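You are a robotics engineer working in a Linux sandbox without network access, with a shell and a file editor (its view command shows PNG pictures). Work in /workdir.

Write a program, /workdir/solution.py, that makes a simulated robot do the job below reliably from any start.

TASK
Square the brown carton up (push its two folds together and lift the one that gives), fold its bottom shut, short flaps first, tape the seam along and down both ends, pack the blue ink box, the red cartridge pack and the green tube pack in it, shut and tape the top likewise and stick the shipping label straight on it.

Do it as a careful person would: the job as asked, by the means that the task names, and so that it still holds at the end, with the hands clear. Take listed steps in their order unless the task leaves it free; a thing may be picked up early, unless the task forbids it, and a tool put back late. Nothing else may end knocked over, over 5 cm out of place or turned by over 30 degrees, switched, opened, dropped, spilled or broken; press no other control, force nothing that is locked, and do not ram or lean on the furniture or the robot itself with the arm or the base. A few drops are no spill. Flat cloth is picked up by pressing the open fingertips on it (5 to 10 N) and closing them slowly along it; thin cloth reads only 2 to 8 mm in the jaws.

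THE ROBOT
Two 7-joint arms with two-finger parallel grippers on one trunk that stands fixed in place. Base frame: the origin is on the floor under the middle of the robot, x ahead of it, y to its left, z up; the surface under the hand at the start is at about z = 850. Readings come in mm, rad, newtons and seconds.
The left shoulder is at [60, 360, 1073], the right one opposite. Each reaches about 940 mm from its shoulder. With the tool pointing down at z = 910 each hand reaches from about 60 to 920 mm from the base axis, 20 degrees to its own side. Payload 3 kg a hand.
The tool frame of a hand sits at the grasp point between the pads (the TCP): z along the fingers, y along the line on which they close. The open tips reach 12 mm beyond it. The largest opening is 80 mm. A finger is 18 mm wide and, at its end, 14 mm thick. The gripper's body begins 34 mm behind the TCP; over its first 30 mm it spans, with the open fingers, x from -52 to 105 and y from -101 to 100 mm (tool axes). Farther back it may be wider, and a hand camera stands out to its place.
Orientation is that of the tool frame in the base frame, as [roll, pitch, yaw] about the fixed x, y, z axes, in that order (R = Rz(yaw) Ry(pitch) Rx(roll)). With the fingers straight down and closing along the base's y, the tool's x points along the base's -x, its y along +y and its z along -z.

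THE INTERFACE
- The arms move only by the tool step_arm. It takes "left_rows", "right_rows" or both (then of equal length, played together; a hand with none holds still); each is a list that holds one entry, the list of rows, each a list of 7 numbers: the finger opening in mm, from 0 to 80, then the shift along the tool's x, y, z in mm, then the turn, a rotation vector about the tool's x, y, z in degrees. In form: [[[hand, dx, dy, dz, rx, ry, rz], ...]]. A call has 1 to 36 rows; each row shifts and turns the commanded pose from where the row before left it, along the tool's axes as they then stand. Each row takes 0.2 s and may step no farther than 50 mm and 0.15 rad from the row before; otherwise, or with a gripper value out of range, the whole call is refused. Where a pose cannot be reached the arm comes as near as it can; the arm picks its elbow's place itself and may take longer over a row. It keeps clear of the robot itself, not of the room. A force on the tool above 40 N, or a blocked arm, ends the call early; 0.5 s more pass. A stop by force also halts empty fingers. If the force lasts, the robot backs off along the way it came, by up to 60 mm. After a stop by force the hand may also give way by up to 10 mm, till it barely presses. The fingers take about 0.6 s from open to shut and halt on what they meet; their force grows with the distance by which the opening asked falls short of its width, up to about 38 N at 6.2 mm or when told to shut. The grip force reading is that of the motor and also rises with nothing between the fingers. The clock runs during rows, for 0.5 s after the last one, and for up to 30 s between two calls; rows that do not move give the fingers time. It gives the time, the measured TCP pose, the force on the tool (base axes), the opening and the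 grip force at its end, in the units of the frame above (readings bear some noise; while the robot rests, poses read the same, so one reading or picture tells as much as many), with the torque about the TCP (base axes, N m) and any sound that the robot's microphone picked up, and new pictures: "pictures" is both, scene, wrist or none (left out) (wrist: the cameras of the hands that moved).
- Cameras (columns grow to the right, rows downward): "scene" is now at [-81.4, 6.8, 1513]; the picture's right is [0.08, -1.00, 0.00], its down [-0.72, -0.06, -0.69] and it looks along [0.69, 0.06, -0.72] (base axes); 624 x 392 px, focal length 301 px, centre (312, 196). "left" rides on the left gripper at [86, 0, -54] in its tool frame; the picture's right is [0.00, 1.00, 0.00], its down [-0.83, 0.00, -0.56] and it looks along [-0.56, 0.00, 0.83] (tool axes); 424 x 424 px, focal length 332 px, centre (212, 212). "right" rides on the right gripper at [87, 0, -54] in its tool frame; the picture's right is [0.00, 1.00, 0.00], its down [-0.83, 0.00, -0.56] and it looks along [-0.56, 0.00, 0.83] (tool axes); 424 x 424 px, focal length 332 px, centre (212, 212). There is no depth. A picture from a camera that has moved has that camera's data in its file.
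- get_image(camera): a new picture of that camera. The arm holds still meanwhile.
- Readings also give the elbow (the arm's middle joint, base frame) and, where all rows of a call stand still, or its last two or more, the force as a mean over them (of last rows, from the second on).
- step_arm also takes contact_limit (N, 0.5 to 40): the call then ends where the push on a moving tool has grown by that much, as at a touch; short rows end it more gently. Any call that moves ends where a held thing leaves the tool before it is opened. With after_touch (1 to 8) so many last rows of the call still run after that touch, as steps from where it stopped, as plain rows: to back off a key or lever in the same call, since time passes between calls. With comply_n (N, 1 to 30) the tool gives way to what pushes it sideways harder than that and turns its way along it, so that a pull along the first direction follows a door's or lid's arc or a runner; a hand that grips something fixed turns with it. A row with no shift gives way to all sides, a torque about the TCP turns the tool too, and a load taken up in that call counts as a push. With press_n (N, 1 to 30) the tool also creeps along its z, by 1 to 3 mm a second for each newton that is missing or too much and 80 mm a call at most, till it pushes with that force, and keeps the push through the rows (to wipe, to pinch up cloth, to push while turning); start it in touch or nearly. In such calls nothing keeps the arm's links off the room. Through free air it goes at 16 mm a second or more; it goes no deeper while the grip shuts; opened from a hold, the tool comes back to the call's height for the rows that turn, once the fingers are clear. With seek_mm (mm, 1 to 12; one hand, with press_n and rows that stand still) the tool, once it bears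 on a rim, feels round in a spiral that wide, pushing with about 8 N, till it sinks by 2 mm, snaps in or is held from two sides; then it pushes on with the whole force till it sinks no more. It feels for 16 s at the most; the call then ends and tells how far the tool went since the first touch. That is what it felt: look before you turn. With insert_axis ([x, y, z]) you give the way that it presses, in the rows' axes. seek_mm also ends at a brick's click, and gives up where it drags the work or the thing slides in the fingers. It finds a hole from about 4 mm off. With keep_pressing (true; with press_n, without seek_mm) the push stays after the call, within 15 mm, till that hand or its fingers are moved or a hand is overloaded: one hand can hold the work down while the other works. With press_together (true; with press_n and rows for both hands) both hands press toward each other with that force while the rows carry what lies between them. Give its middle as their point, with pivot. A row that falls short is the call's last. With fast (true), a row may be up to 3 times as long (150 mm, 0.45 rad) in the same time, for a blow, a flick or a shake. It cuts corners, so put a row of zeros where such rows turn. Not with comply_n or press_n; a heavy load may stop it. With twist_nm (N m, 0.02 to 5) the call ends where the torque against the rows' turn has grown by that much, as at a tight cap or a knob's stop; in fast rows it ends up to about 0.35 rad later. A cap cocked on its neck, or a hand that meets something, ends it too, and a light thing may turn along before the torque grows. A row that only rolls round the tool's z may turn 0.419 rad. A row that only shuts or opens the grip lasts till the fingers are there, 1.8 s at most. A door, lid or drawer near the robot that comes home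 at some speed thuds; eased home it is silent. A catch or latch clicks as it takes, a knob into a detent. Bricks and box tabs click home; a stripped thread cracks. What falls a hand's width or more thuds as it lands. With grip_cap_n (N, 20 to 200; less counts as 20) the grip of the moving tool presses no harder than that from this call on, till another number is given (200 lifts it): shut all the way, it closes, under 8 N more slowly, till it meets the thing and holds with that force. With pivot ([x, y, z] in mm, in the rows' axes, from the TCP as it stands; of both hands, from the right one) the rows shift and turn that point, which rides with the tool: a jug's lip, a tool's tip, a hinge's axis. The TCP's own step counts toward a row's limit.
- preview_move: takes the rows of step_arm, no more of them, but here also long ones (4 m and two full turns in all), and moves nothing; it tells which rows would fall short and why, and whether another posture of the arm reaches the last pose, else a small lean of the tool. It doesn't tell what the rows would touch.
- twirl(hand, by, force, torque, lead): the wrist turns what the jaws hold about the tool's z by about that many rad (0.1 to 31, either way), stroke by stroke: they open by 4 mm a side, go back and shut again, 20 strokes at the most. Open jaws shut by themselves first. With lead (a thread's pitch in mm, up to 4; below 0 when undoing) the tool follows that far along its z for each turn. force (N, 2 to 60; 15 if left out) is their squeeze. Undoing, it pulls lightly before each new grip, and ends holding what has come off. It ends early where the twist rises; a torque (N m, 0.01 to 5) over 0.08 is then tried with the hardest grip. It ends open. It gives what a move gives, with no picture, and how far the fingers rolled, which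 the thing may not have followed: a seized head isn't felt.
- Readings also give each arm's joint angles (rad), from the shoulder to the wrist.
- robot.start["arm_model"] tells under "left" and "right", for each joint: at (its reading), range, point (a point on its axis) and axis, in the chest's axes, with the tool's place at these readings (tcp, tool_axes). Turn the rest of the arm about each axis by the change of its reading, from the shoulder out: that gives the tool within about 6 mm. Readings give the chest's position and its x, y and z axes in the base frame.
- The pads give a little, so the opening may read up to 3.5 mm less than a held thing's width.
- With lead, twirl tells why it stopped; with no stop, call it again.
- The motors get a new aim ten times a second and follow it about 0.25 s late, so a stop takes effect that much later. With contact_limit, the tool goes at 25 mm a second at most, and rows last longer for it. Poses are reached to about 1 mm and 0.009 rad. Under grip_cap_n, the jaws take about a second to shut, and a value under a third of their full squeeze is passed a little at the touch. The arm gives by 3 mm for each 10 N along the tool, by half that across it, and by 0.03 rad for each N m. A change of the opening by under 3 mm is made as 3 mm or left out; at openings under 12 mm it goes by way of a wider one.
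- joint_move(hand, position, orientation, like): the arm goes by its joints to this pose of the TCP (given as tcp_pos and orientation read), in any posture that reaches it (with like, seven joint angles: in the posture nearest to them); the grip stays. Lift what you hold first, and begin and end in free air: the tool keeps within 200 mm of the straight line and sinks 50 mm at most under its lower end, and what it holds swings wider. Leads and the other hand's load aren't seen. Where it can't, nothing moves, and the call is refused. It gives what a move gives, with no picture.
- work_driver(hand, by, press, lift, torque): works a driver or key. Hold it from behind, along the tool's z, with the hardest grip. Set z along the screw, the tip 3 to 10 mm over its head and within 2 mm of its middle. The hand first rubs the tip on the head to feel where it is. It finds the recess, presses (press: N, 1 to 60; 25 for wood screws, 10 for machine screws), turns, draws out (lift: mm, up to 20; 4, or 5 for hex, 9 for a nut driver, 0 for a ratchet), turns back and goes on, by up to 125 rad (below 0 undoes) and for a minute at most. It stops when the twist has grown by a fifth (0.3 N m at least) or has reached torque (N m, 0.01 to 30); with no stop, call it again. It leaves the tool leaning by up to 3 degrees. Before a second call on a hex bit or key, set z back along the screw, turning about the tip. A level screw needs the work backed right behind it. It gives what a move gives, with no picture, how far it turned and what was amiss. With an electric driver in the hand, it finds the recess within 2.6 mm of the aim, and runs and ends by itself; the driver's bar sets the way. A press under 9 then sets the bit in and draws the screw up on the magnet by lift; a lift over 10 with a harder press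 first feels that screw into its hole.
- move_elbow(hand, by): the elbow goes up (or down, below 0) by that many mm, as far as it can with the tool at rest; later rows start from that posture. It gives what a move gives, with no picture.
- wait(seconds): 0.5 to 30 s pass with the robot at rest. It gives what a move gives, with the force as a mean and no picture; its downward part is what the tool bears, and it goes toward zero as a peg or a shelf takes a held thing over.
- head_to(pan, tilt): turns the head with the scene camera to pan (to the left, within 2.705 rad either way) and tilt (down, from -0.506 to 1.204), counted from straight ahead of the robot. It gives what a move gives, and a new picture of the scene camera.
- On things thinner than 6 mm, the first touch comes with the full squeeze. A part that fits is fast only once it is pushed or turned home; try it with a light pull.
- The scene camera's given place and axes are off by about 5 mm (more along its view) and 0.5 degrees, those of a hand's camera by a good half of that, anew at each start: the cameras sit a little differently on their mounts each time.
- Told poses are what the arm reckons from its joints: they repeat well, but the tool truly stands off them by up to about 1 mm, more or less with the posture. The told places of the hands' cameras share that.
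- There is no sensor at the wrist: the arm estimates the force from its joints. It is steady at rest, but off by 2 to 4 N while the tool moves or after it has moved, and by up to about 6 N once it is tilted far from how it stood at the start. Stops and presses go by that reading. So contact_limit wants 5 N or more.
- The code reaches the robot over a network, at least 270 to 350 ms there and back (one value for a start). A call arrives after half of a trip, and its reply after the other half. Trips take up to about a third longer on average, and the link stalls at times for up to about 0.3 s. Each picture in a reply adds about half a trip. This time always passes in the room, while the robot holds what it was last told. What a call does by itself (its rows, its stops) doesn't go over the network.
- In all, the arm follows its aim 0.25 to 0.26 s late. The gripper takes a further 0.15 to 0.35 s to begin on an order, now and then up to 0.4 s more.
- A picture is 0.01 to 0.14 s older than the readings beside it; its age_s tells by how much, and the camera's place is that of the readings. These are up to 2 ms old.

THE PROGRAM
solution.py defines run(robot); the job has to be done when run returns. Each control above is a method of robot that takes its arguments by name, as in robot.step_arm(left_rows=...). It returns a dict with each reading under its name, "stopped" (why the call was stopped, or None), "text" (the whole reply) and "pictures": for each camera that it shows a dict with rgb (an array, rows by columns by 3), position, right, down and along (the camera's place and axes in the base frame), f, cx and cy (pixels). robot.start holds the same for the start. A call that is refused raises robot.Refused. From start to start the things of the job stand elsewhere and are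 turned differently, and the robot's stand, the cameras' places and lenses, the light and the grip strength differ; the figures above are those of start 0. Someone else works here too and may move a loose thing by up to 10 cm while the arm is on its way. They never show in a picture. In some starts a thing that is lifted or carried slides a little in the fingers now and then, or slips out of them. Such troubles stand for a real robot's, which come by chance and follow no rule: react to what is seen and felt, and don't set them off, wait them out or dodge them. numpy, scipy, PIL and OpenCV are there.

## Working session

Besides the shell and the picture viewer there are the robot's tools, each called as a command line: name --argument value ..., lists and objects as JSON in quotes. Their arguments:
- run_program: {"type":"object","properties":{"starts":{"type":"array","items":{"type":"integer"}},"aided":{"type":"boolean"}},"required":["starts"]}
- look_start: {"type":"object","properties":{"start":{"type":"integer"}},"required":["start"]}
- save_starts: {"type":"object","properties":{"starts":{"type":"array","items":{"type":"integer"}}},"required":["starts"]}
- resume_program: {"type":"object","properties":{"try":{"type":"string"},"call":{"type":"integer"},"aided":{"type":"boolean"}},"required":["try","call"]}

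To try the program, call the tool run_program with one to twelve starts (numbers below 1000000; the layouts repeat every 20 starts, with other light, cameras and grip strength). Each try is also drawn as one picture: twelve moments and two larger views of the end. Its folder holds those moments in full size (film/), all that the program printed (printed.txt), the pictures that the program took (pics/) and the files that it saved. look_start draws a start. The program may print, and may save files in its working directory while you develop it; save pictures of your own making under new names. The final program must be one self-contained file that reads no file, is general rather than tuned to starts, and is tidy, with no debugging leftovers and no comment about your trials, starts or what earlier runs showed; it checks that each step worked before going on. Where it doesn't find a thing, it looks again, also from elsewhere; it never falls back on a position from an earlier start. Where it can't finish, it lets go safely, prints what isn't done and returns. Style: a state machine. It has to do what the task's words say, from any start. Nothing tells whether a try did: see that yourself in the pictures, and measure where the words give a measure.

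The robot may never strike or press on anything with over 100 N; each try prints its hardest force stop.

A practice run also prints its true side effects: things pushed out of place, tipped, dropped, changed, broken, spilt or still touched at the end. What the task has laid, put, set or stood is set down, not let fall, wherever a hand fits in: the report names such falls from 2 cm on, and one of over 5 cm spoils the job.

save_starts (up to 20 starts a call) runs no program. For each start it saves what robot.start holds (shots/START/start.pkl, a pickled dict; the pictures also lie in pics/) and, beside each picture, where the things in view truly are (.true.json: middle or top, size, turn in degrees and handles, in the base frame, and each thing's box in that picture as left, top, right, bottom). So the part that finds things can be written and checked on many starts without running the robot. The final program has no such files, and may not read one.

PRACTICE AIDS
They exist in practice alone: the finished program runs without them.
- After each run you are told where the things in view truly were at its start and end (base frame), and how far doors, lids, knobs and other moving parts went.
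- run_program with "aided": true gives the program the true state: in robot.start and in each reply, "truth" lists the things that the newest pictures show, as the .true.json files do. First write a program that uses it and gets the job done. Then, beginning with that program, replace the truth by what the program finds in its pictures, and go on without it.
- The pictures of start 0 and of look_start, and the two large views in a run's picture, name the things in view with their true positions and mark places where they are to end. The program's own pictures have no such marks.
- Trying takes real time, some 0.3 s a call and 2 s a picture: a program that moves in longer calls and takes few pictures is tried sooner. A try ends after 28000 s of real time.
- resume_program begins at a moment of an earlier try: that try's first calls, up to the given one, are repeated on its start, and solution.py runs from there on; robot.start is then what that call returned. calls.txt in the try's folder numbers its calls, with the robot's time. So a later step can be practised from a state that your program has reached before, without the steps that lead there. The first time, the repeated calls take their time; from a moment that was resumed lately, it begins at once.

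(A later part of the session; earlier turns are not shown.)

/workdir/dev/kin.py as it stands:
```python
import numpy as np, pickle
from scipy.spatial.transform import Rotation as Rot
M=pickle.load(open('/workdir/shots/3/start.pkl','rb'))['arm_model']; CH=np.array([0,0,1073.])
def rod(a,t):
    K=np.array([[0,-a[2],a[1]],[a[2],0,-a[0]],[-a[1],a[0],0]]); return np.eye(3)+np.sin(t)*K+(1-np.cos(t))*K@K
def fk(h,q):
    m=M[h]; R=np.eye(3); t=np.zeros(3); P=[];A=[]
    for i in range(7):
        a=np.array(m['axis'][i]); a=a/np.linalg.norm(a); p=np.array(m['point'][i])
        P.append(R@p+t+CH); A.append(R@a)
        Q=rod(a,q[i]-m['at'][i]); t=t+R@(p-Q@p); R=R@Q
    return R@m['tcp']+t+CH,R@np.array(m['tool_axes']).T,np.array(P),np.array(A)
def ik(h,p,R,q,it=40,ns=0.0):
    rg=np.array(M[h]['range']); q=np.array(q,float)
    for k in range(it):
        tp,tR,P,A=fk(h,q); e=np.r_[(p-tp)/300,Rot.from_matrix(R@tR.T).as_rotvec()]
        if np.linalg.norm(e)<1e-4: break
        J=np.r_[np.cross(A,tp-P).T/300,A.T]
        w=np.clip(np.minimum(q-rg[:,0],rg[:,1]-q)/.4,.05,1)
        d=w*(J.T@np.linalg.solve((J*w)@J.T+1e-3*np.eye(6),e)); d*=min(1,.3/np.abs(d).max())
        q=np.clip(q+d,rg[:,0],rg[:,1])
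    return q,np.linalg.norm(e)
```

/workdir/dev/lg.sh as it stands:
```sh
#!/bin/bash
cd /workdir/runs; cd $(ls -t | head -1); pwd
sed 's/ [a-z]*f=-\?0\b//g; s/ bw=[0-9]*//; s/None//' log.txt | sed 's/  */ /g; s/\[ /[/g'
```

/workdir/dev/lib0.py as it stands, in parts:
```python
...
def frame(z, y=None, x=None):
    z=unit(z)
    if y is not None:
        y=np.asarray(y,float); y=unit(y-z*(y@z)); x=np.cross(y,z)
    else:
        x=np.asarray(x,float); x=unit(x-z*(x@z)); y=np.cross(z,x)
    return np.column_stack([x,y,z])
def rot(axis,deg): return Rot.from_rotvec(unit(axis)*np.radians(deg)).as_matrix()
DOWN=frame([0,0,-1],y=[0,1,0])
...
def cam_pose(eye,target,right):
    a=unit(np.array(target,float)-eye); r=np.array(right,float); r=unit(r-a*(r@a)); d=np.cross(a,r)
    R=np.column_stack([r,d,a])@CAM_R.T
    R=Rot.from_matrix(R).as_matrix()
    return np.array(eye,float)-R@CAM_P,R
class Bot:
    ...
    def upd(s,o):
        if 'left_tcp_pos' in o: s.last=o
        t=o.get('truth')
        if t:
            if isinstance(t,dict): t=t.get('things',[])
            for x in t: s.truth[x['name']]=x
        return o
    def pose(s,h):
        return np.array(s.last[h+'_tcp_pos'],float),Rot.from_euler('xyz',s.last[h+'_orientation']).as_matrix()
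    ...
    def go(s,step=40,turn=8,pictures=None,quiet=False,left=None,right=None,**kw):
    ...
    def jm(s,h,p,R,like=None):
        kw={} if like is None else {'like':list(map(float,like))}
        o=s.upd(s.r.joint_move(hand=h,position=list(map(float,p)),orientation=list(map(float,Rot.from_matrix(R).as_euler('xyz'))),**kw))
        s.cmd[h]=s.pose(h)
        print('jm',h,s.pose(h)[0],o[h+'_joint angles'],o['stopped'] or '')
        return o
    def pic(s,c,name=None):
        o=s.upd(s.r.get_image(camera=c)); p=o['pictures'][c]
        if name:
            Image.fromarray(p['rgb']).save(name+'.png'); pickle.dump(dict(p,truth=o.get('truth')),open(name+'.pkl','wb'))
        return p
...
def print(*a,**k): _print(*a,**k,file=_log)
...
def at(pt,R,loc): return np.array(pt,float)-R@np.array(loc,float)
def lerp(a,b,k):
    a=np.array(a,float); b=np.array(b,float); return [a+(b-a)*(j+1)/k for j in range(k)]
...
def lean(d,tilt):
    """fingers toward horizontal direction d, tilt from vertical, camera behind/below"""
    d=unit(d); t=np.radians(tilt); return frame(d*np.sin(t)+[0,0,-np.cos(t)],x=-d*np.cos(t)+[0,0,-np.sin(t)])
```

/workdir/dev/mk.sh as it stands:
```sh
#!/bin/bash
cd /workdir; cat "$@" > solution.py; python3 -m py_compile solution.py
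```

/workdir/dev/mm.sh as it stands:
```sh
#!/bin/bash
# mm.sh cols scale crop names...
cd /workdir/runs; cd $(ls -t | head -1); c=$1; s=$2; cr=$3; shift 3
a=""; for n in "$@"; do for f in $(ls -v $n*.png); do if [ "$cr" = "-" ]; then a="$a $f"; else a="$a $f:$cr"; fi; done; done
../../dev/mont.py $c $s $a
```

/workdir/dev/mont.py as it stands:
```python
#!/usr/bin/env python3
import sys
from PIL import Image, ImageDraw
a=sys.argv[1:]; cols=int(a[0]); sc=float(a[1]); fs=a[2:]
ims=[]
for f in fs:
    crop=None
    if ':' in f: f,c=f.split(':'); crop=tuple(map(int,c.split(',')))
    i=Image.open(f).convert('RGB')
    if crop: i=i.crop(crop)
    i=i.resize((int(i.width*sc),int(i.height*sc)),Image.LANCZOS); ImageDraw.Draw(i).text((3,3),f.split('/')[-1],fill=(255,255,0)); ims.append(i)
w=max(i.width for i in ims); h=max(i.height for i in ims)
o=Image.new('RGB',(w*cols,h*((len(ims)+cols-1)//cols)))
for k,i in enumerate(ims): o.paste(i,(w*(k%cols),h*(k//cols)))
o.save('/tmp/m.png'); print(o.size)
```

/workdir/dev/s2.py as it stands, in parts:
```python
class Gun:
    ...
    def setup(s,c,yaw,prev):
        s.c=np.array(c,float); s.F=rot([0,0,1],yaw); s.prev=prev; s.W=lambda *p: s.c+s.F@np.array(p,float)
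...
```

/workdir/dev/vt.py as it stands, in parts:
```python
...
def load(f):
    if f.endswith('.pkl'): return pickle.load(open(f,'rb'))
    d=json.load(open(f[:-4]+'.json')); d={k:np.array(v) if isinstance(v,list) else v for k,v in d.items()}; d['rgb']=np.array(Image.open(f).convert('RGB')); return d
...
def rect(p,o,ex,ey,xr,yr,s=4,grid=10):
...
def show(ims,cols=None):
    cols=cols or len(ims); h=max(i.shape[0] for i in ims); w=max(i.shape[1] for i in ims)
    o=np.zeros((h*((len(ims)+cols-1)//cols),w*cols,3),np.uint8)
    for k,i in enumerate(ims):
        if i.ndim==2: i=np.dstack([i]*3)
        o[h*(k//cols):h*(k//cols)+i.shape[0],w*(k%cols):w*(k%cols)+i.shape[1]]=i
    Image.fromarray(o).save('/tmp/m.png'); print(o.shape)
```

```bash
cd /workdir && dev/lg.sh | tail -32; dev/mm.sh 4 2 240,80,440,280 d
```

```text
/workdir/runs/018_start3
 TEXT heard: rip
roller (10, 10, 10) [10.1 -0.4 10.2] F [3.8 -0.6 0.1] L [0.5 -1. 11.9]
t150 l [409.4 106.7 1103.4] F[0.8 -0.8 -1.5] g49.8 
t154 l [499.6 20.8 1066.8] F[-0.8 0.5 -3.9] g79.8 
t157 l [499.7 20.2 1047. ] F[-4. -0.1 16.5] g79.8 
 TEXT heard: rip, rip
roller (-40, 10, -20) [-36.6 1.2 10.3] F [3.2 1. 0.2] L [-3. -0.9 16.3]
 TEXT heard: rip, rip, rip, rip
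roller (-105, 10, -42) [-102.8 0.9 10.2] F [4.5 -0.4 -0.5] L [-2.7 -1.2 16. ]
roller (-118, 8, -44) [-118.5 0.8 4.3] F [3.4 -0.4 -6.5] L [-3.2 -1. 16.3]
roller (-122, 0, -44) [-124.8 2. -3.2] F [0.6 -1.3 -4.9] L [-3.1 -1.1 16.5]
 TEXT heard: rip
roller (-120, -10, -44) [-124.7 2.2 -15.2] F [-0.5 0. -6.7] L [-3.1 -0.8 16.3]
 TEXT heard: rip
roller (-120, -30, -45) [-124.3 2.3 -35.1] F [-1.5 0. -6.4] L [-2.9 -1.1 16.3]
 TEXT heard: rip
roller (-120, -55, -45) [-124.2 2.6 -59.4] F [0.2 -1. -5.6] L [-2.8 -1.4 16.5]
 d6 C[508, 33, 979] yaw-173.0 tilt90 fbf=90 rbf=90 bbf=90 rw=90 rtf=1 
 TEXT heard: snap
roller (-120, -55, -40) [-125.7 1.9 -59.9] F [-2.6 -0.1 -6.1] L [-2.1 -1.3 16. ]
roller (-120, -55, -35) [-126.4 2. -57.2] F [-6.6 -1.3 -1. ] L [1.7 -1.1 16.2]
roller (-120, -55, -30) [-128.4 3.3 -54.9] F [-10.9 -0.5 5.5] L [1.8 -1.1 16. ]
roller (-120, -55, -25) [-128.3 4. -52.3] F [-9. -1.5 8.9] L [1.8 -0.8 15.8]
roller (-120, -55, -20) [-128.5 4.3 -50.9] F [-10.8 -2.1 12.1] L [2.1 -0.8 15.5]
roller (-120, -55, -15) [-127.3 4.9 -48. ] F [-9.2 -0.4 15. ] L [2.2 -0.5 15.3]
 d7 C[509, 34, 979] yaw-173.0 tilt90 fbf=90 rbf=90 bbf=90 rw=90 ftf=1 rtf=1 
roller (-140, -55, -15) [-140.6 1.9 -55.7] F [-0.6 -1.7 -4.2] L [0.9 -0.5 16.1]
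roller (-160, -55, -15) [-158.4 1.6 -55.4] F [3.8 -1.2 -6.4] L [0.6 -0.2 16.2]
 d8 C[509, 34, 979] yaw-173.0 tilt90 fbf=90 rbf=90 bbf=90 rw=90 ftf=1 rtf=1 
roller (-180, 50, -15) [-179.4 1.6 50. ] F [3.3 0.3 -8. ] L [0.5 -0.4 16.5]
 d9 C[509, 34, 979] yaw-173.0 tilt90 fbf=90 rbf=90 bbf=90 rw=90 ftf=1 rtf=1 
(1600, 400)
```

View /tmp/m.png

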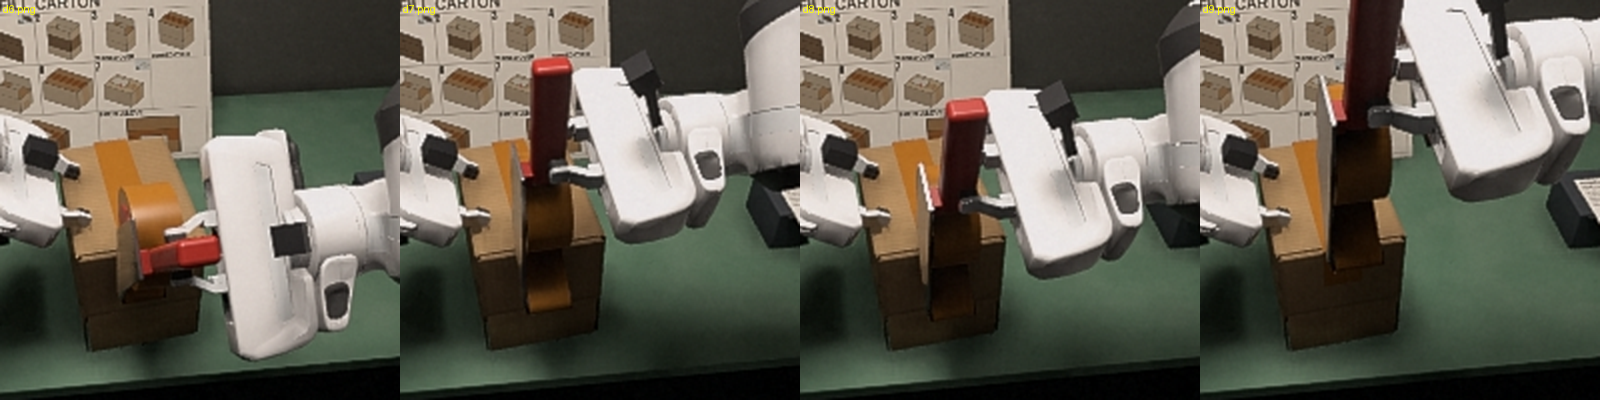

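```bash
cd /workdir
tail -1 runs/018_start3/calls.txt; cat dev/vt.py
cat > dev/e11.py <<'E'
def run(robot):
    b=Bot(robot); g=Gun(b); g.roller[2]+=4
    g.setup([517,-43.5,1033.6],6.5,[30,10,0]); W=g.W; mv=g.mv; ex,ey=g.F[:,0],g.F[:,1]
    b.go(left=[(b.cmd['left'][0]+[0,60,80],)],right=[([400,-250,1300],),(g.p+[0,0,330],g.R),(g.p+[0,0,30],)])
    b.go(right=[(g.p+[0,0,6],)],step=4); b.go(right=[(None,None,60)]); b.go(right=[(g.p+[0,0,250],)])
    b.go(left=[cam_pose(W(0,90,240),W(0,0,0),ex)]); b.st('e0','left')
    b.go(left=[cam_pose(W(230,190,130),W(110,0,-20),ex)]); b.st('e1','left')
    b.go(left=[cam_pose(W(0,190,240),W(0,0,0),ex),cam_pose(W(-240,90,130),W(-110,0,-20),ex+ey)]); b.st('e2','left')
    b.go(left=[([450,280,1150],DOWN)]); b.st('e3')
E
dev/mk.sh dev/lib0.py dev/s1.py dev/s2.py dev/e11.py
```

```text
92 197.3 s get_image
import numpy as np, cv2, pickle, json
from PIL import Image
def load(f):
    if f.endswith('.pkl'): return pickle.load(open(f,'rb'))
    d=json.load(open(f[:-4]+'.json')); d={k:np.array(v) if isinstance(v,list) else v for k,v in d.items()}; d['rgb']=np.array(Image.open(f).convert('RGB')); return d
def proj(p,P):
    d=np.asarray(P,float)-p['position']; z=d@p['along']
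    return np.stack([p['cx']+p['f']*(d@p['right'])/z,p['cy']+p['f']*(d@p['down'])/z],-1)
def ray(p,u,v): return p['along']+p['right']*(u-p['cx'])/p['f']+p['down']*(v-p['cy'])/p['f']
def rect(p,o,ex,ey,xr,yr,s=4,grid=10):
    xs=np.arange(xr[0],xr[1],1/s); ys=np.arange(yr[1],yr[0],-1/s)
    P=np.array(o,float)+xs[None,:,None]*np.array(ex)+ys[:,None,None]*np.array(ey)
    uv=(proj(p,P)-0.5).astype(np.float32)
    im=cv2.remap(p['rgb'],uv[...,0],uv[...,1],cv2.INTER_CUBIC)
    im=(255*(im/255.)**0.7).astype(np.uint8)
    ov=im.copy()
    for x in range(int(np.ceil(xr[0]/grid))*grid,xr[1],grid):
        cv2.line(ov,(int((x-xr[0])*s),0),(int((x-xr[0])*s),9999),(0,255,255) if x%(5*grid)==0 else (255,255,255),1)
    for y in range(int(np.ceil(yr[0]/grid))*grid,yr[1],grid):
        cv2.line(ov,(0,int((yr[1]-y)*s)),(9999,int((yr[1]-y)*s)),(0,255,255) if y%(5*grid)==0 else (255,255,255),1)
    im=cv2.addWeighted(im,.75,ov,.25,0)
    for x in range(int(np.ceil(xr[0]/grid/2))*grid*2,xr[1],grid*2): cv2.putText(im,str(x),(int((x-xr[0])*s)+1,10),0,.33,(255,255,0))
    for y in range(int(np.ceil(yr[0]/grid/2))*grid*2,yr[1],grid*2): cv2.putText(im,str(y),(0,int((yr[1]-y)*s)-1),0,.33,(255,255,0))
    return im
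def show(ims,cols=None):
    cols=cols or len(ims); h=max(i.shape[0] for i in ims); w=max(i.shape[1] for i in ims)
    o=np.zeros((h*((len(ims)+cols-1)//cols),w*cols,3),np.uint8)
    for k,i in enumerate(ims):
        if i.ndim==2: i=np.dstack([i]*3)
        o[h*(k//cols):h*(k//cols)+i.shape[0],w*(k%cols):w*(k%cols)+i.shape[1]]=i
    Image.fromarray(o).save('/tmp/m.png'); print(o.shape)
```

resume_program --try "018_start3" --call 92 --aided true

```text
start 3: the program ran to its end; ended at 223 s after 12 calls; force stops 0; side effects: none; picture: runs/019_start3/film.png
truly, at the start (base frame, mm): brown carton middle [550.0, 25.0, 852.0], turned -90.0 degrees; blue ink box middle [702.0, 375.0, 872.0], turned -84.0 degrees; brown carton inside top [503.0, 25.0, 928.0], turned -90.0 degrees; red cartridge pack middle [567.0, 374.0, 867.0], turned -171.0 degrees; green tube pack middle [716.0, 210.0, 863.0], turned -143.0 degrees; shipping label middle [575.0, -490.0, 925.0], turned -90.0 degrees; brown carton back top flap middle [641.0, -125.0, 861.0], turned to 0.0 degrees (shut 90.0, open 0.0); brown carton back wall middle [550.0, -125.0, 861.0], turned to 178.0 degrees (shut 90.0, open 0.0); red tape gun middle [569.0, -351.0, 879.0], turned 10.0 degrees; brown carton back bottom flap middle [459.0, -125.0, 861.0], turned to 0.0 degrees (shut 90.0, open 0.0); brown carton front top flap middle [641.0, 25.0, 852.0], turned to 0.0 degrees (shut 90.0, open 0.0); brown carton left top flap middle [637.0, 60.0, 858.0], turned to 0.0 degrees (shut 90.0, open 0.0); carton leaflet middle [919.0, -20.0, 983.0], turned -90.0 degrees; brown carton left wall middle [550.0, 60.0, 858.0], turned to 2.0 degrees (shut 90.0, open 0.0); brown carton front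 bottom flap middle [459.0, 25.0, 852.0], turned to 0.0 degrees (shut 90.0, open 0.0); label feeder middle [601.0, -490.0, 887.0], turned -90.0 degrees
truly, at the end (base frame, mm): brown carton middle [508.0, 38.0, 979.0], turned -173.0 degrees; blue ink box middle [702.0, 375.0, 872.0], turned -84.0 degrees; brown carton inside top [517.0, -38.0, 1026.0], turned -173.0 degrees; red cartridge pack middle [567.0, 374.0, 867.0], turned -171.0 degrees; green tube pack middle [716.0, 210.0, 863.0], turned -143.0 degrees; shipping label middle [575.0, -490.0, 925.0], turned -90.0 degrees; red tape gun middle [568.0, -353.0, 879.0], turned 10.0 degrees; label feeder middle [601.0, -490.0, 887.0], turned -90.0 degrees; brown carton front bottom flap middle [513.0, 0.0, 1032.0], turned to 90.2 degrees (shut 90.0, open 0.0); brown carton back wall middle [527.0, -114.0, 979.0], turned to 90.0 degrees (shut 90.0, open 0.0); brown carton back bottom flap middle [522.0, -76.0, 1032.0], turned to 90.1 degrees (shut 90.0, open 0.0); brown carton right bottom flap middle [444.0, -47.0, 1028.0], turned to 89.9 degrees (shut 90.0, open 0.0); brown carton front top flap middle [508.0, 37.0, 888.0], turned to 1.8 degrees (shut 90.0, open 0.0); brown carton back top flap middle [527.0, -114.0, 888.0], turned to -0.3 degrees (shut 90.0, open 0.0); brown carton right wall middle [407.0, -52.0, 979.0], turned to 90.0 degrees (shut 90.0, open 0.0); brown carton right top flap middle [407.0, -51.0, 892.0], turned to 1.1 degrees (shut 90.0, open 0.0)
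truly, parts that move: brown carton back top flap turns from 90 (shut) to 0 (open) degrees: 0 at the start, -0.3 to 0 on the way, -0.3 at the end; brown carton back wall turns from 90 (shut) to 0 (open) degrees: 178 at the start, 90 to 178 on the way, 90 at the end; brown carton back bottom flap turns from 90 (shut) to 0 (open) degrees: 0 at the start, 0 to 90.3 on the way, 90.1 at the end; brown carton front top flap turns from 90 (shut) to 0 (open) degrees: 0 at the start, 0 to 1.8 on the way, 1.8 at the end; brown carton left top flap turns from 90 (shut) to 0 (open) degrees: 0 at the start, 0 to 0 on the way, 0 at the end; brown carton left wall turns from 90 (shut) to 0 (open) degrees: 2 at the start, 2 to 90 on the way, 90 at the end; brown carton front bottom flap turns from 90 (shut) to 0 (open) degrees: 0 at the start, 0 to 90.2 on the way, 90.2 at the end; brown carton right bottom flap turns from 90 (shut) to 0 (open) degrees: 90 at the start, 89.9 to 90 on the way, 89.9 at the end
```

```bash
cd /workdir && dev/lg.sh | tail -32; dev/mm.sh 4 1 - e
```

```text
/workdir/runs/019_start3
t204 l [499.9 78.7 1119.3] F[-0.9 0.3 -4.4] g79.8 | r [521. -377.9 915.6] F[0.9 0.4 -6.4] g21.9 
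t206 r [520.4 -377.4 891.3] F[2. -0.8 -6.6] g21.9 
t207 r [521.3 -377.6 891.4] F[1.1 -0.1 -1.7] g60.0 
t210 r [520.8 -377.9 1135.9] F[2.2 -0.4 -0.9] g60.0 
 OFF left 9.8 0.9 [0.611, 0.262, 0.182, 1.395, -0.201, 1.691, -0.677]
t213 l [514.3 -27.4 1191.2] F[-0.2 -0.3 -0.8] g79.8 
 e0 C[508, 38, 979] yaw-173.0 tilt90 fbf=90 bbf=90 rbf=90 lbf=90 rw=90 lw=90 ftf=2 
 OFF left 9.9 0.9 [0.216, 0.747, 0.188, 0.812, 0.255, 1.829, -1.374]
t215 l [692.6 72.9 1134.6] F[0.8 0.6 -1.6] g79.8 
 e1 C[508, 38, 979] yaw-173.0 tilt90 lbf=90 lw=90 fbf=90 bbf=90 rbf=90 ftf=2 
t220 l [348.7 -31.8 1120.6] F[1.6 -0.1 -0.1] g79.8 
 e2 C[508, 38, 979] yaw-173.0 tilt90 rbf=90 rw=90 fbf=90 bbf=90 rtf=1 ftf=2 
t223 l [450.2 278.3 1145.9] F[-0.5 -0.3 0.3] g79.8 
 e3 C[508, 38, 979] yaw-173.0 tilt90 fbf=90 bbf=90 rbf=90 ftf=2 rw=90 rtf=1 
(2496, 424)
```

View /tmp/m.png

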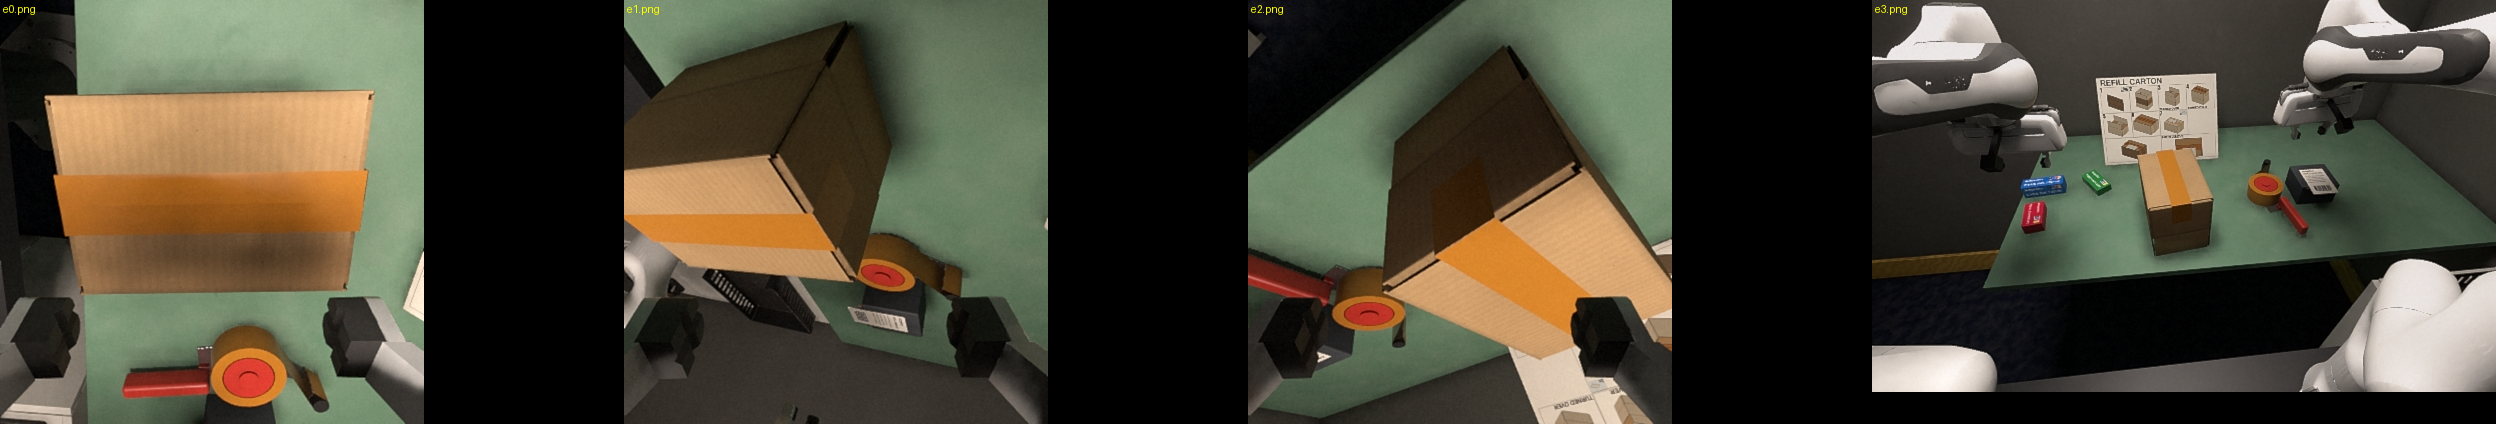

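```bash
cd /workdir && tail -1 runs/019_start3/calls.txt && python3 - <<'E'
import sys; sys.path.insert(0,'dev')
from vt import *
a=np.radians(6.8); ex=np.array([np.cos(a),np.sin(a),0]); ey=np.array([-ex[1],ex[0],0]); c=np.array([517.5,-38,1033.6]); ez=[0,0,1]
d='runs/019_start3/'
g=lambda im:(255*(im/255.)**.7).astype(np.uint8)
show([rect(load(d+'e0.pkl'),c,ex,ey,(-120,120),(-90,90),2),g(rect(load(d+'e1.pkl'),c+113*ex,ey,ez,(-90,90),(-120,20),2.5)),g(rect(load(d+'e2.pkl'),c-113*ex,ey,ez,(-90,90),(-120,20),2.5))])
E
```

```text
104 223.1 s get_image
(360, 1440, 3)
```

View /tmp/m.png

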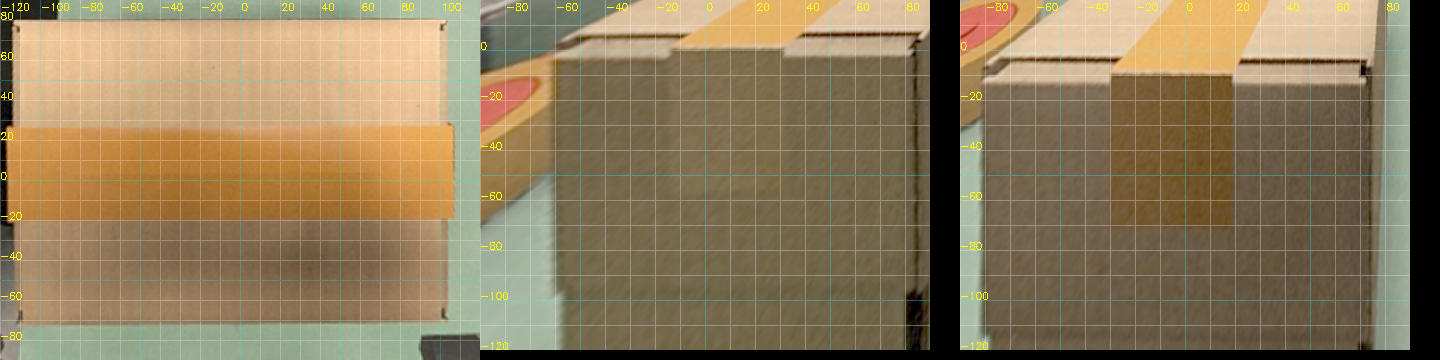

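```bash
cd /workdir
cat > dev/s3.py <<'E'
def clamp(c,yaw,th,t,half):
    F=rot([0,0,1],yaw)@rot([0,1,0],th); o=[]
    for s in(1,-1):
        R=F@lean([0,-s,0],t); e=9*np.sign(90-t)
        o.append((at(np.array(c)+F@[0,s*half,e],R,[-e,0,12]),R,80))
    return o
def flip(b,c,yaw,goal):
    prev=[None]
    def do(k,n=1,**kw):
        w=[clamp(x[:3],*x[3:]) for x in (lerp(prev[0],k,n) if prev[0] else [k])]; prev[0]=k
        b.go(left=[x[0] for x in w],right=[x[1] for x in w],**kw); print('    q',b.last['left_joint angles'],b.last['right_joint angles'])
    x,y=c[:2]; z=943
    do([x,y,1080,yaw,0,45,105]); do([x,y,z,yaw,0,45,88],step=25); do([x,y,z,yaw,0,45,74],step=3)
    do([x,y,1060,yaw,0,60,74],10)
    X,Y,YAW=goal
    do([X,Y,1060,YAW,60,90,74],12);do([X,Y,1060,YAW,120,90,74],10); b.st('f0'); do([X,Y,1060,YAW,180,112,74],12); b.st('f1')
    do([X,Y,950,YAW,180,112,74],6); do([X,Y,940,YAW,180,112,74],4); do([X,Y,940,YAW,180,112,90],4); do([X,Y,1090,YAW,180,112,120]); b.st('f2')
E
cat > /tmp/k.py <<'E'
import sys,os; sys.path.insert(0,'/workdir/dev'); os.chdir('/tmp')
from kin import *
exec(open('/workdir/dev/lib0.py').read()); exec(open('/workdir/dev/s3.py').read()); print=_print
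np.set_printoptions(precision=2)
for i,h in enumerate(('left','right')):
    q=[0.5,0,0,2,0,1.3,-.5]
    for z,th,t in((943,0,45),(1060,0,60),(1060,30,75),(1060,60,90),(1060,90,90),(1060,120,90),(1060,150,100),(1060,180,112),(940,180,112)):
        p,R,_=clamp([520,-38,z],0,th,t,74)[i]; q,e=ik(h,p,R,q); print(h,th,q,round(e,3))
E
python3 /tmp/k.py
cat > dev/e12.py <<'E'
def run(robot):
    b=Bot(robot); flip(b,[517.5,-38],6.8,(530,-20,0))
E
dev/mk.sh dev/lib0.py dev/s3.py dev/e12.py
```

```text
left 0 [ 0.53  0.13 -0.06  2.32  1.26  0.73 -2.11] 0.0
left 0 [ 0.47 -0.05 -0.09  2.32  1.35  0.97 -2.1 ] 0.0
left 30 [ 0.41  0.08 -0.15  2.27  1.51  1.33 -1.79] 0.0
left 60 [ 0.4   0.11 -0.15  2.36  1.78  1.43 -1.43] 0.0
left 90 [ 0.39  0.11 -0.14  2.36  1.78  1.43 -0.91] 0.0
left 120 [ 0.39  0.11 -0.14  2.36  1.78  1.43 -0.39] 0.0
left 150 [ 0.42  0.01 -0.11  2.4   1.77  1.2   0.19] 0.0
left 180 [ 0.44 -0.02 -0.1   2.34  1.49  1.07  0.92] 0.0
left 180 [ 0.43  0.23 -0.1   2.33  1.64  1.09  0.64] 0.0
right 0 [ 0.52  0.06 -0.22  2.4   1.19  0.83 -2.18] 0.0
right 0 [ 0.47 -0.12 -0.26  2.38  1.24  1.08 -2.13] 0.0
right 30 [ 0.43  0.05 -0.34  2.31  1.39  1.45 -1.82] 0.0
right 60 [ 0.41  0.08 -0.34  2.4   1.64  1.55 -1.43] 0.0
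right 90 [ 0.41  0.08 -0.34  2.4   1.64  1.55 -0.91] 0.0
right 120 [ 0.41  0.08 -0.34  2.4   1.64  1.55 -0.39] 0.0
right 150 [ 0.44 -0.04 -0.32  2.46  1.62  1.31  0.2 ] 0.0
right 180 [ 0.45 -0.08 -0.29  2.39  1.37  1.18  0.89] 0.0
right 180 [ 0.45  0.19 -0.3   2.39  1.52  1.21  0.61] 0.0
```

resume_program --try "019_start3" --call 104 --aided true

```text
start 3: the program ran to its end; ended at 252 s after 14 calls; force stops 0; side effects: none; picture: runs/020_start3/film.png
truly, at the start (base frame, mm): brown carton middle [550.0, 25.0, 852.0], turned -90.0 degrees; blue ink box middle [702.0, 375.0, 872.0], turned -84.0 degrees; brown carton inside top [503.0, 25.0, 928.0], turned -90.0 degrees; red cartridge pack middle [567.0, 374.0, 867.0], turned -171.0 degrees; green tube pack middle [716.0, 210.0, 863.0], turned -143.0 degrees; shipping label middle [575.0, -490.0, 925.0], turned -90.0 degrees; brown carton back top flap middle [641.0, -125.0, 861.0], turned to 0.0 degrees (shut 90.0, open 0.0); brown carton back wall middle [550.0, -125.0, 861.0], turned to 178.0 degrees (shut 90.0, open 0.0); red tape gun middle [569.0, -351.0, 879.0], turned 10.0 degrees; brown carton back bottom flap middle [459.0, -125.0, 861.0], turned to 0.0 degrees (shut 90.0, open 0.0); brown carton front top flap middle [641.0, 25.0, 852.0], turned to 0.0 degrees (shut 90.0, open 0.0); brown carton left top flap middle [637.0, 60.0, 858.0], turned to 0.0 degrees (shut 90.0, open 0.0); carton leaflet middle [919.0, -20.0, 983.0], turned -90.0 degrees; brown carton left wall middle [550.0, 60.0, 858.0], turned to 2.0 degrees (shut 90.0, open 0.0); brown carton front bottom flap middle [459.0, 25.0, 852.0], turned to 0.0 degrees (shut 90.0, open 0.0); label feeder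 middle [601.0, -490.0, 887.0], turned -90.0 degrees
truly, at the end (base frame, mm): brown carton middle [531.0, 56.0, 905.0], turned 0.0 degrees; blue ink box middle [702.0, 375.0, 872.0], turned -84.0 degrees; red cartridge pack middle [567.0, 374.0, 867.0], turned -171.0 degrees; green tube pack middle [716.0, 210.0, 863.0], turned -143.0 degrees; shipping label middle [575.0, -490.0, 925.0], turned -90.0 degrees; brown carton front top flap middle [531.0, 55.0, 996.0], turned to 1.0 degrees (shut 90.0, open 0.0); brown carton back top flap middle [530.0, -98.0, 996.0], turned to -0.2 degrees (shut 90.0, open 0.0); brown carton back wall middle [530.0, -98.0, 905.0], turned to 89.9 degrees (shut 90.0, open 0.0); brown carton right top flap middle [642.0, -22.0, 992.0], turned to 1.1 degrees (shut 90.0, open 0.0); brown carton left top flap middle [419.0, -21.0, 992.0], turned to 0.0 degrees (shut 90.0, open 0.0); brown carton left wall middle [419.0, -21.0, 905.0], turned to 90.1 degrees (shut 90.0, open 0.0); brown carton right wall middle [642.0, -22.0, 905.0], turned to 90.1 degrees (shut 90.0, open 0.0); brown carton front bottom flap middle [531.0, 17.0, 852.0], turned to 90.1 degrees (shut 90.0, open 0.0); brown carton left bottom flap middle [457.0, -21.0, 856.0], turned to 89.8 degrees (shut 90.0, open 0.0); brown carton right bottom flap middle [604.0, -21.0, 856.0], turned to 89.8 degrees (shut 90.0, open 0.0); red tape gun middle [568.0, -353.0, 879.0], turned 10.0 degrees
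truly, parts that move: brown carton back top flap turns from 90 (shut) to 0 (open) degrees: 0 at the start, -0.3 to 0 on the way, -0.2 at the end; brown carton back wall turns from 90 (shut) to 0 (open) degrees: 178 at the start, 89.9 to 178 on the way, 89.9 at the end; brown carton back bottom flap turns from 90 (shut) to 0 (open) degrees: 0 at the start, 0 to 90.2 on the way, 90.1 at the end; brown carton front top flap turns from 90 (shut) to 0 (open) degrees: 0 at the start, 0 to 1.8 on the way, 1 at the end; brown carton left top flap turns from 90 (shut) to 0 (open) degrees: 0 at the start, 0 to 0 on the way, 0 at the end; brown carton left wall turns from 90 (shut) to 0 (open) degrees: 2 at the start, 2 to 90.1 on the way, 90.1 at the end; brown carton front bottom flap turns from 90 (shut) to 0 (open) degrees: 0 at the start, 0 to 90.2 on the way, 90.1 at the end; brown carton right bottom flap turns from 90 (shut) to 0 (open) degrees: 89.9 at the start, 89.8 to 89.9 on the way, 89.8 at the end
```

```bash
cd /workdir && dev/lg.sh | tail -42; dev/mm.sh 3 1 - f0 f1 f2
```

```text
/workdir/runs/020_start3
t227 l [504.3 80.3 1090.9] F[-0.2 -0.6 -2.1] g79.8 | r [531.1 -157.7 1091.4] F[1.1 -1.9 -1.7] g79.8 
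 q [0.806, -0.236, -0.358, 2.412, 0.942, 0.719, -1.672] [1.712, -0.908, -1.347, 2.323, -0.162, 0.838, -1.22]
t229 l [506.5 63.4 954.6] F[-1. 0.5 -3.3] g79.8 | r [529.1 -140.4 955. ] F[3.2 -1.4 -2.1] g79.8 
 q [0.846, 0.07, -0.358, 2.407, 1.391, 0.651, -2.117] [1.923, -0.934, -1.684, 2.417, -0.26, 0.56, -1.321]
t231 l [508.4 54.4 954.8] F[-1.6 10.9 -3.6] g79.8 | r [528.2 -130.2 955.1] F[3.6 -12.8 -1.6] g79.8 
 q [0.852, 0.086, -0.346, 2.388, 1.395, 0.642, -2.103] [1.951, -0.927, -1.689, 2.412, -0.258, 0.548, -1.309]
t234 l [509.4 54.5 1067.1] F[-1.2 10.5 -5.5] g79.8 | r [529.1 -130.7 1068.6] F[3.1 -11.8 -2.8] g80.1 
 q [0.798, -0.131, -0.363, 2.405, 1.421, 0.799, -2.073] [1.805, -1.119, -1.464, 2.384, -0.134, 0.677, -1.309]
t237 l [531.8 70.1 1059.5] F[-1.5 10.5 -6.4] g79.8 | r [530.6 -111. 1060.7] F[4.3 -9.1 -2.5] g80.1 
 q [0.757, 0.141, -0.574, 2.347, 1.77, 1.508, -1.414] [1.841, -1.401, -1.56, 2.478, 0.424, 0.415, -0.857]
t240 l [532.1 70.5 1059.1] F[-2. 10.6 -6.2] g79.8 | r [531.4 -110.4 1060.6] F[2.5 -10.2 -2.3] g80.1 
 q [0.71, 0.14, -0.527, 2.346, 1.763, 1.501, -0.365] [1.85, -1.175, -1.553, 2.436, 0.798, 0.538, -0.063]
 f0 C[563, 56, 1042] yaw0.0 tilt90 ftf=1 bbf=90 fbf=90 rbf=90 lbf=90 rw=90 lw=90 rtf=1 
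t244 l [531.7 72.9 1065.3] F[-2.3 9.7 -5.6] g79.8 | r [530.9 -112.9 1066.2] F[4.4 -10. -2.3] g79.8 
 q [0.74, -0.016, -0.457, 2.321, 1.445, 1.105, 0.918] [1.744, -0.593, -1.417, 2.402, 0.948, 0.688, 1.098]
 f1 C[532, 56, 1024] yaw0.0 tilt89 ftf=1 fbf=90 rw=90 lw=90 rtf=1 
t247 l [530.8 72.8 955.4] F[-2. 10.2 -4.8] g79.8 | r [529.8 -112.8 956.7] F[2.1 -10.7 -0.7] g79.8 
 q [0.764, 0.237, -0.497, 2.323, 1.627, 1.189, 0.665] [2.037, -0.745, -1.756, 2.409, 0.956, 0.552, 0.874]
t248 l [531. 72.7 945.9] F[-2.7 9.1 -1.9] g79.8 | r [530.1 -112.9 946.5] F[2.8 -10. -2.5] g79.8 
 q [0.757, 0.26, -0.492, 2.32, 1.641, 1.197, 0.646] [2.058, -0.764, -1.78, 2.407, 0.953, 0.536, 0.852]
t250 l [530.7 84.4 946. ] F[-0.3 -0.4 -3.6] g79.8 | r [528.7 -124.1 946.3] F[3.1 0.1 -0.7] g79.8 
 q [0.742, 0.25, -0.499, 2.334, 1.628, 1.206, 0.639] [2.025, -0.752, -1.78, 2.417, 0.939, 0.564, 0.855]
t252 l [530.9 114.7 1095.7] F[-0.5 -0.1 -5.2] g79.8 | r [529.3 -154.6 1096.7] F[3.3 0.5 -3.2] g79.8 
 q [0.712, -0.108, -0.515, 2.342, 1.333, 1.147, 0.984] [1.524, -0.585, -1.292, 2.407, 0.869, 0.81, 1.18]
 f2 C[531, 56, 905] yaw0.0 tilt90 ftf=1 rtf=1 lw=90 rw=90 fbf=90 rbf=90 
(1872, 392)
```

View /tmp/m.png

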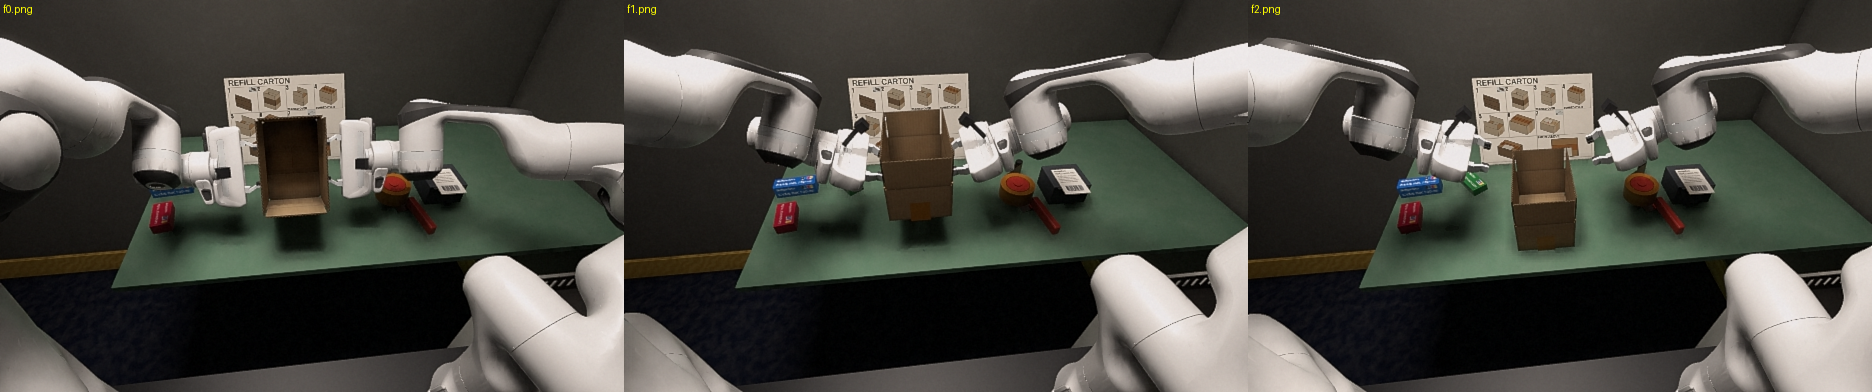

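```bash
cd /workdir
tail -1 runs/020_start3/calls.txt
cat > dev/e13.py <<'E'
def run(robot):
    b=Bot(robot)
    b.jm('right',[500,-300,1150],DOWN,like=[0,0,0,2,0,1.3,0]); b.jm('left',[450,200,1100],DOWN,like=[0,0,0,2,0,1.3,0])
    P=np.array([480,150,1080.]); still=[(None,)]*3
    b.go(right=[cam_pose(P+[20,-370,110],P+[20,0,110],[1,0,0])]+still,left=[(P,DOWN,50)]+still); b.pic('right','h0'); print(b.pose('left'))
    b.go(left=[(P,rot([0,0,1],-90)@DOWN,50)]+still); b.pic('right','h1')
    b.go(left=[(P,rot([0,0,1],-180)@DOWN,50)]+still); b.pic('right','h2')
    def LR(be): be=np.radians(be); return frame([np.cos(be),0,-np.sin(be)],x=[0,-1,0])
    R=LR(40)
    b.go(left=[(P+[0,0,80],DOWN)]); 
    b.jm('right',[470,-490,1050],R,like=[0,0,0,2,0,0.6,-1.5])
    def rep(n): b.pic('right',n); b.pic('scene','s'+n); print('   ',b.truth['shipping label'],b.truth['label feeder']['centre'],b.last['right_joint angles'])
    b.upd(robot.head_to(pan=-.55,tilt=.6))
    b.go(right=[([490,-490,935],R,40)]); rep('l0')
    b.go(right=[([518,-490,927],R,30)],step=5); rep('l1')
    b.go(right=[([524,-490,927],R,15),([526,-490,927],R,0)]+still,step=5); rep('l2')
    b.go(right=[([516,-490,935],)],step=3); rep('l3')
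    b.go(right=[([490,-490,970],)],step=5); rep('l4')
    b.go(right=[([470,-490,1060],)],step=10); rep('l5')
E
dev/mk.sh dev/lib0.py dev/s3.py dev/e13.py
```

```text
118 252.0 s get_image
```

resume_program --try "020_start3" --call 118 --aided true

```text
start 3: the program ran to its end; ended at 305 s after 29 calls; force stops 0; side effects: none; picture: runs/021_start3/film.png
truly, at the start (base frame, mm): brown carton middle [550.0, 25.0, 852.0], turned -90.0 degrees; blue ink box middle [702.0, 375.0, 872.0], turned -84.0 degrees; brown carton inside top [503.0, 25.0, 928.0], turned -90.0 degrees; red cartridge pack middle [567.0, 374.0, 867.0], turned -171.0 degrees; green tube pack middle [716.0, 210.0, 863.0], turned -143.0 degrees; shipping label middle [575.0, -490.0, 925.0], turned -90.0 degrees; brown carton back top flap middle [641.0, -125.0, 861.0], turned to 0.0 degrees (shut 90.0, open 0.0); brown carton back wall middle [550.0, -125.0, 861.0], turned to 178.0 degrees (shut 90.0, open 0.0); red tape gun middle [569.0, -351.0, 879.0], turned 10.0 degrees; brown carton back bottom flap middle [459.0, -125.0, 861.0], turned to 0.0 degrees (shut 90.0, open 0.0); brown carton front top flap middle [641.0, 25.0, 852.0], turned to 0.0 degrees (shut 90.0, open 0.0); brown carton left top flap middle [637.0, 60.0, 858.0], turned to 0.0 degrees (shut 90.0, open 0.0); carton leaflet middle [919.0, -20.0, 983.0], turned -90.0 degrees; brown carton left wall middle [550.0, 60.0, 858.0], turned to 2.0 degrees (shut 90.0, open 0.0); brown carton front bottom flap middle [459.0, 25.0, 852.0], turned to 0.0 degrees (shut 90.0, open 0.0); label feeder middle [601.0, -490.0, 887.0], turned -90.0 degrees
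truly, at the end (base frame, mm): brown carton middle [531.0, 56.0, 905.0], turned 0.0 degrees; blue ink box middle [702.0, 375.0, 872.0], turned -84.0 degrees; red cartridge pack middle [567.0, 374.0, 867.0], turned -171.0 degrees; green tube pack middle [716.0, 210.0, 863.0], turned -143.0 degrees; shipping label middle [575.0, -490.0, 925.0], turned -90.0 degrees; brown carton front top flap middle [531.0, 55.0, 996.0], turned to 1.0 degrees (shut 90.0, open 0.0); label feeder middle [601.0, -490.0, 887.0], turned -90.0 degrees; brown carton left top flap middle [419.0, -21.0, 992.0], turned to 0.0 degrees (shut 90.0, open 0.0); red tape gun middle [568.0, -353.0, 879.0], turned 10.0 degrees; brown carton right top flap middle [642.0, -22.0, 992.0], turned to 1.1 degrees (shut 90.0, open 0.0); brown carton back top flap middle [530.0, -98.0, 996.0], turned to -0.2 degrees (shut 90.0, open 0.0); brown carton left wall middle [419.0, -21.0, 905.0], turned to 90.1 degrees (shut 90.0, open 0.0); brown carton right wall middle [642.0, -22.0, 905.0], turned to 90.1 degrees (shut 90.0, open 0.0); brown carton back wall middle [530.0, -98.0, 905.0], turned to 89.9 degrees (shut 90.0, open 0.0); brown carton right bottom flap middle [604.0, -21.0, 856.0], turned to 89.8 degrees (shut 90.0, open 0.0)
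truly, parts that move: brown carton back top flap turns from 90 (shut) to 0 (open) degrees: 0 at the start, -0.3 to 0 on the way, -0.2 at the end; brown carton back wall turns from 90 (shut) to 0 (open) degrees: 178 at the start, 89.9 to 178 on the way, 89.9 at the end; brown carton back bottom flap turns from 90 (shut) to 0 (open) degrees: 0 at the start, 0 to 90.1 on the way, 90 at the end; brown carton front top flap turns from 90 (shut) to 0 (open) degrees: 0 at the start, 0 to 1.8 on the way, 1 at the end; brown carton left top flap turns from 90 (shut) to 0 (open) degrees: 0 at the start, 0 to 0 on the way, 0 at the end; brown carton left wall turns from 90 (shut) to 0 (open) degrees: 2 at the start, 2 to 90.1 on the way, 90.1 at the end; brown carton front bottom flap turns from 90 (shut) to 0 (open) degrees: 0 at the start, 0 to 90.2 on the way, 90.1 at the end; brown carton right bottom flap turns from 90 (shut) to 0 (open) degrees: 89.9 at the start, 89.8 to 89.9 on the way, 89.8 at the end
```

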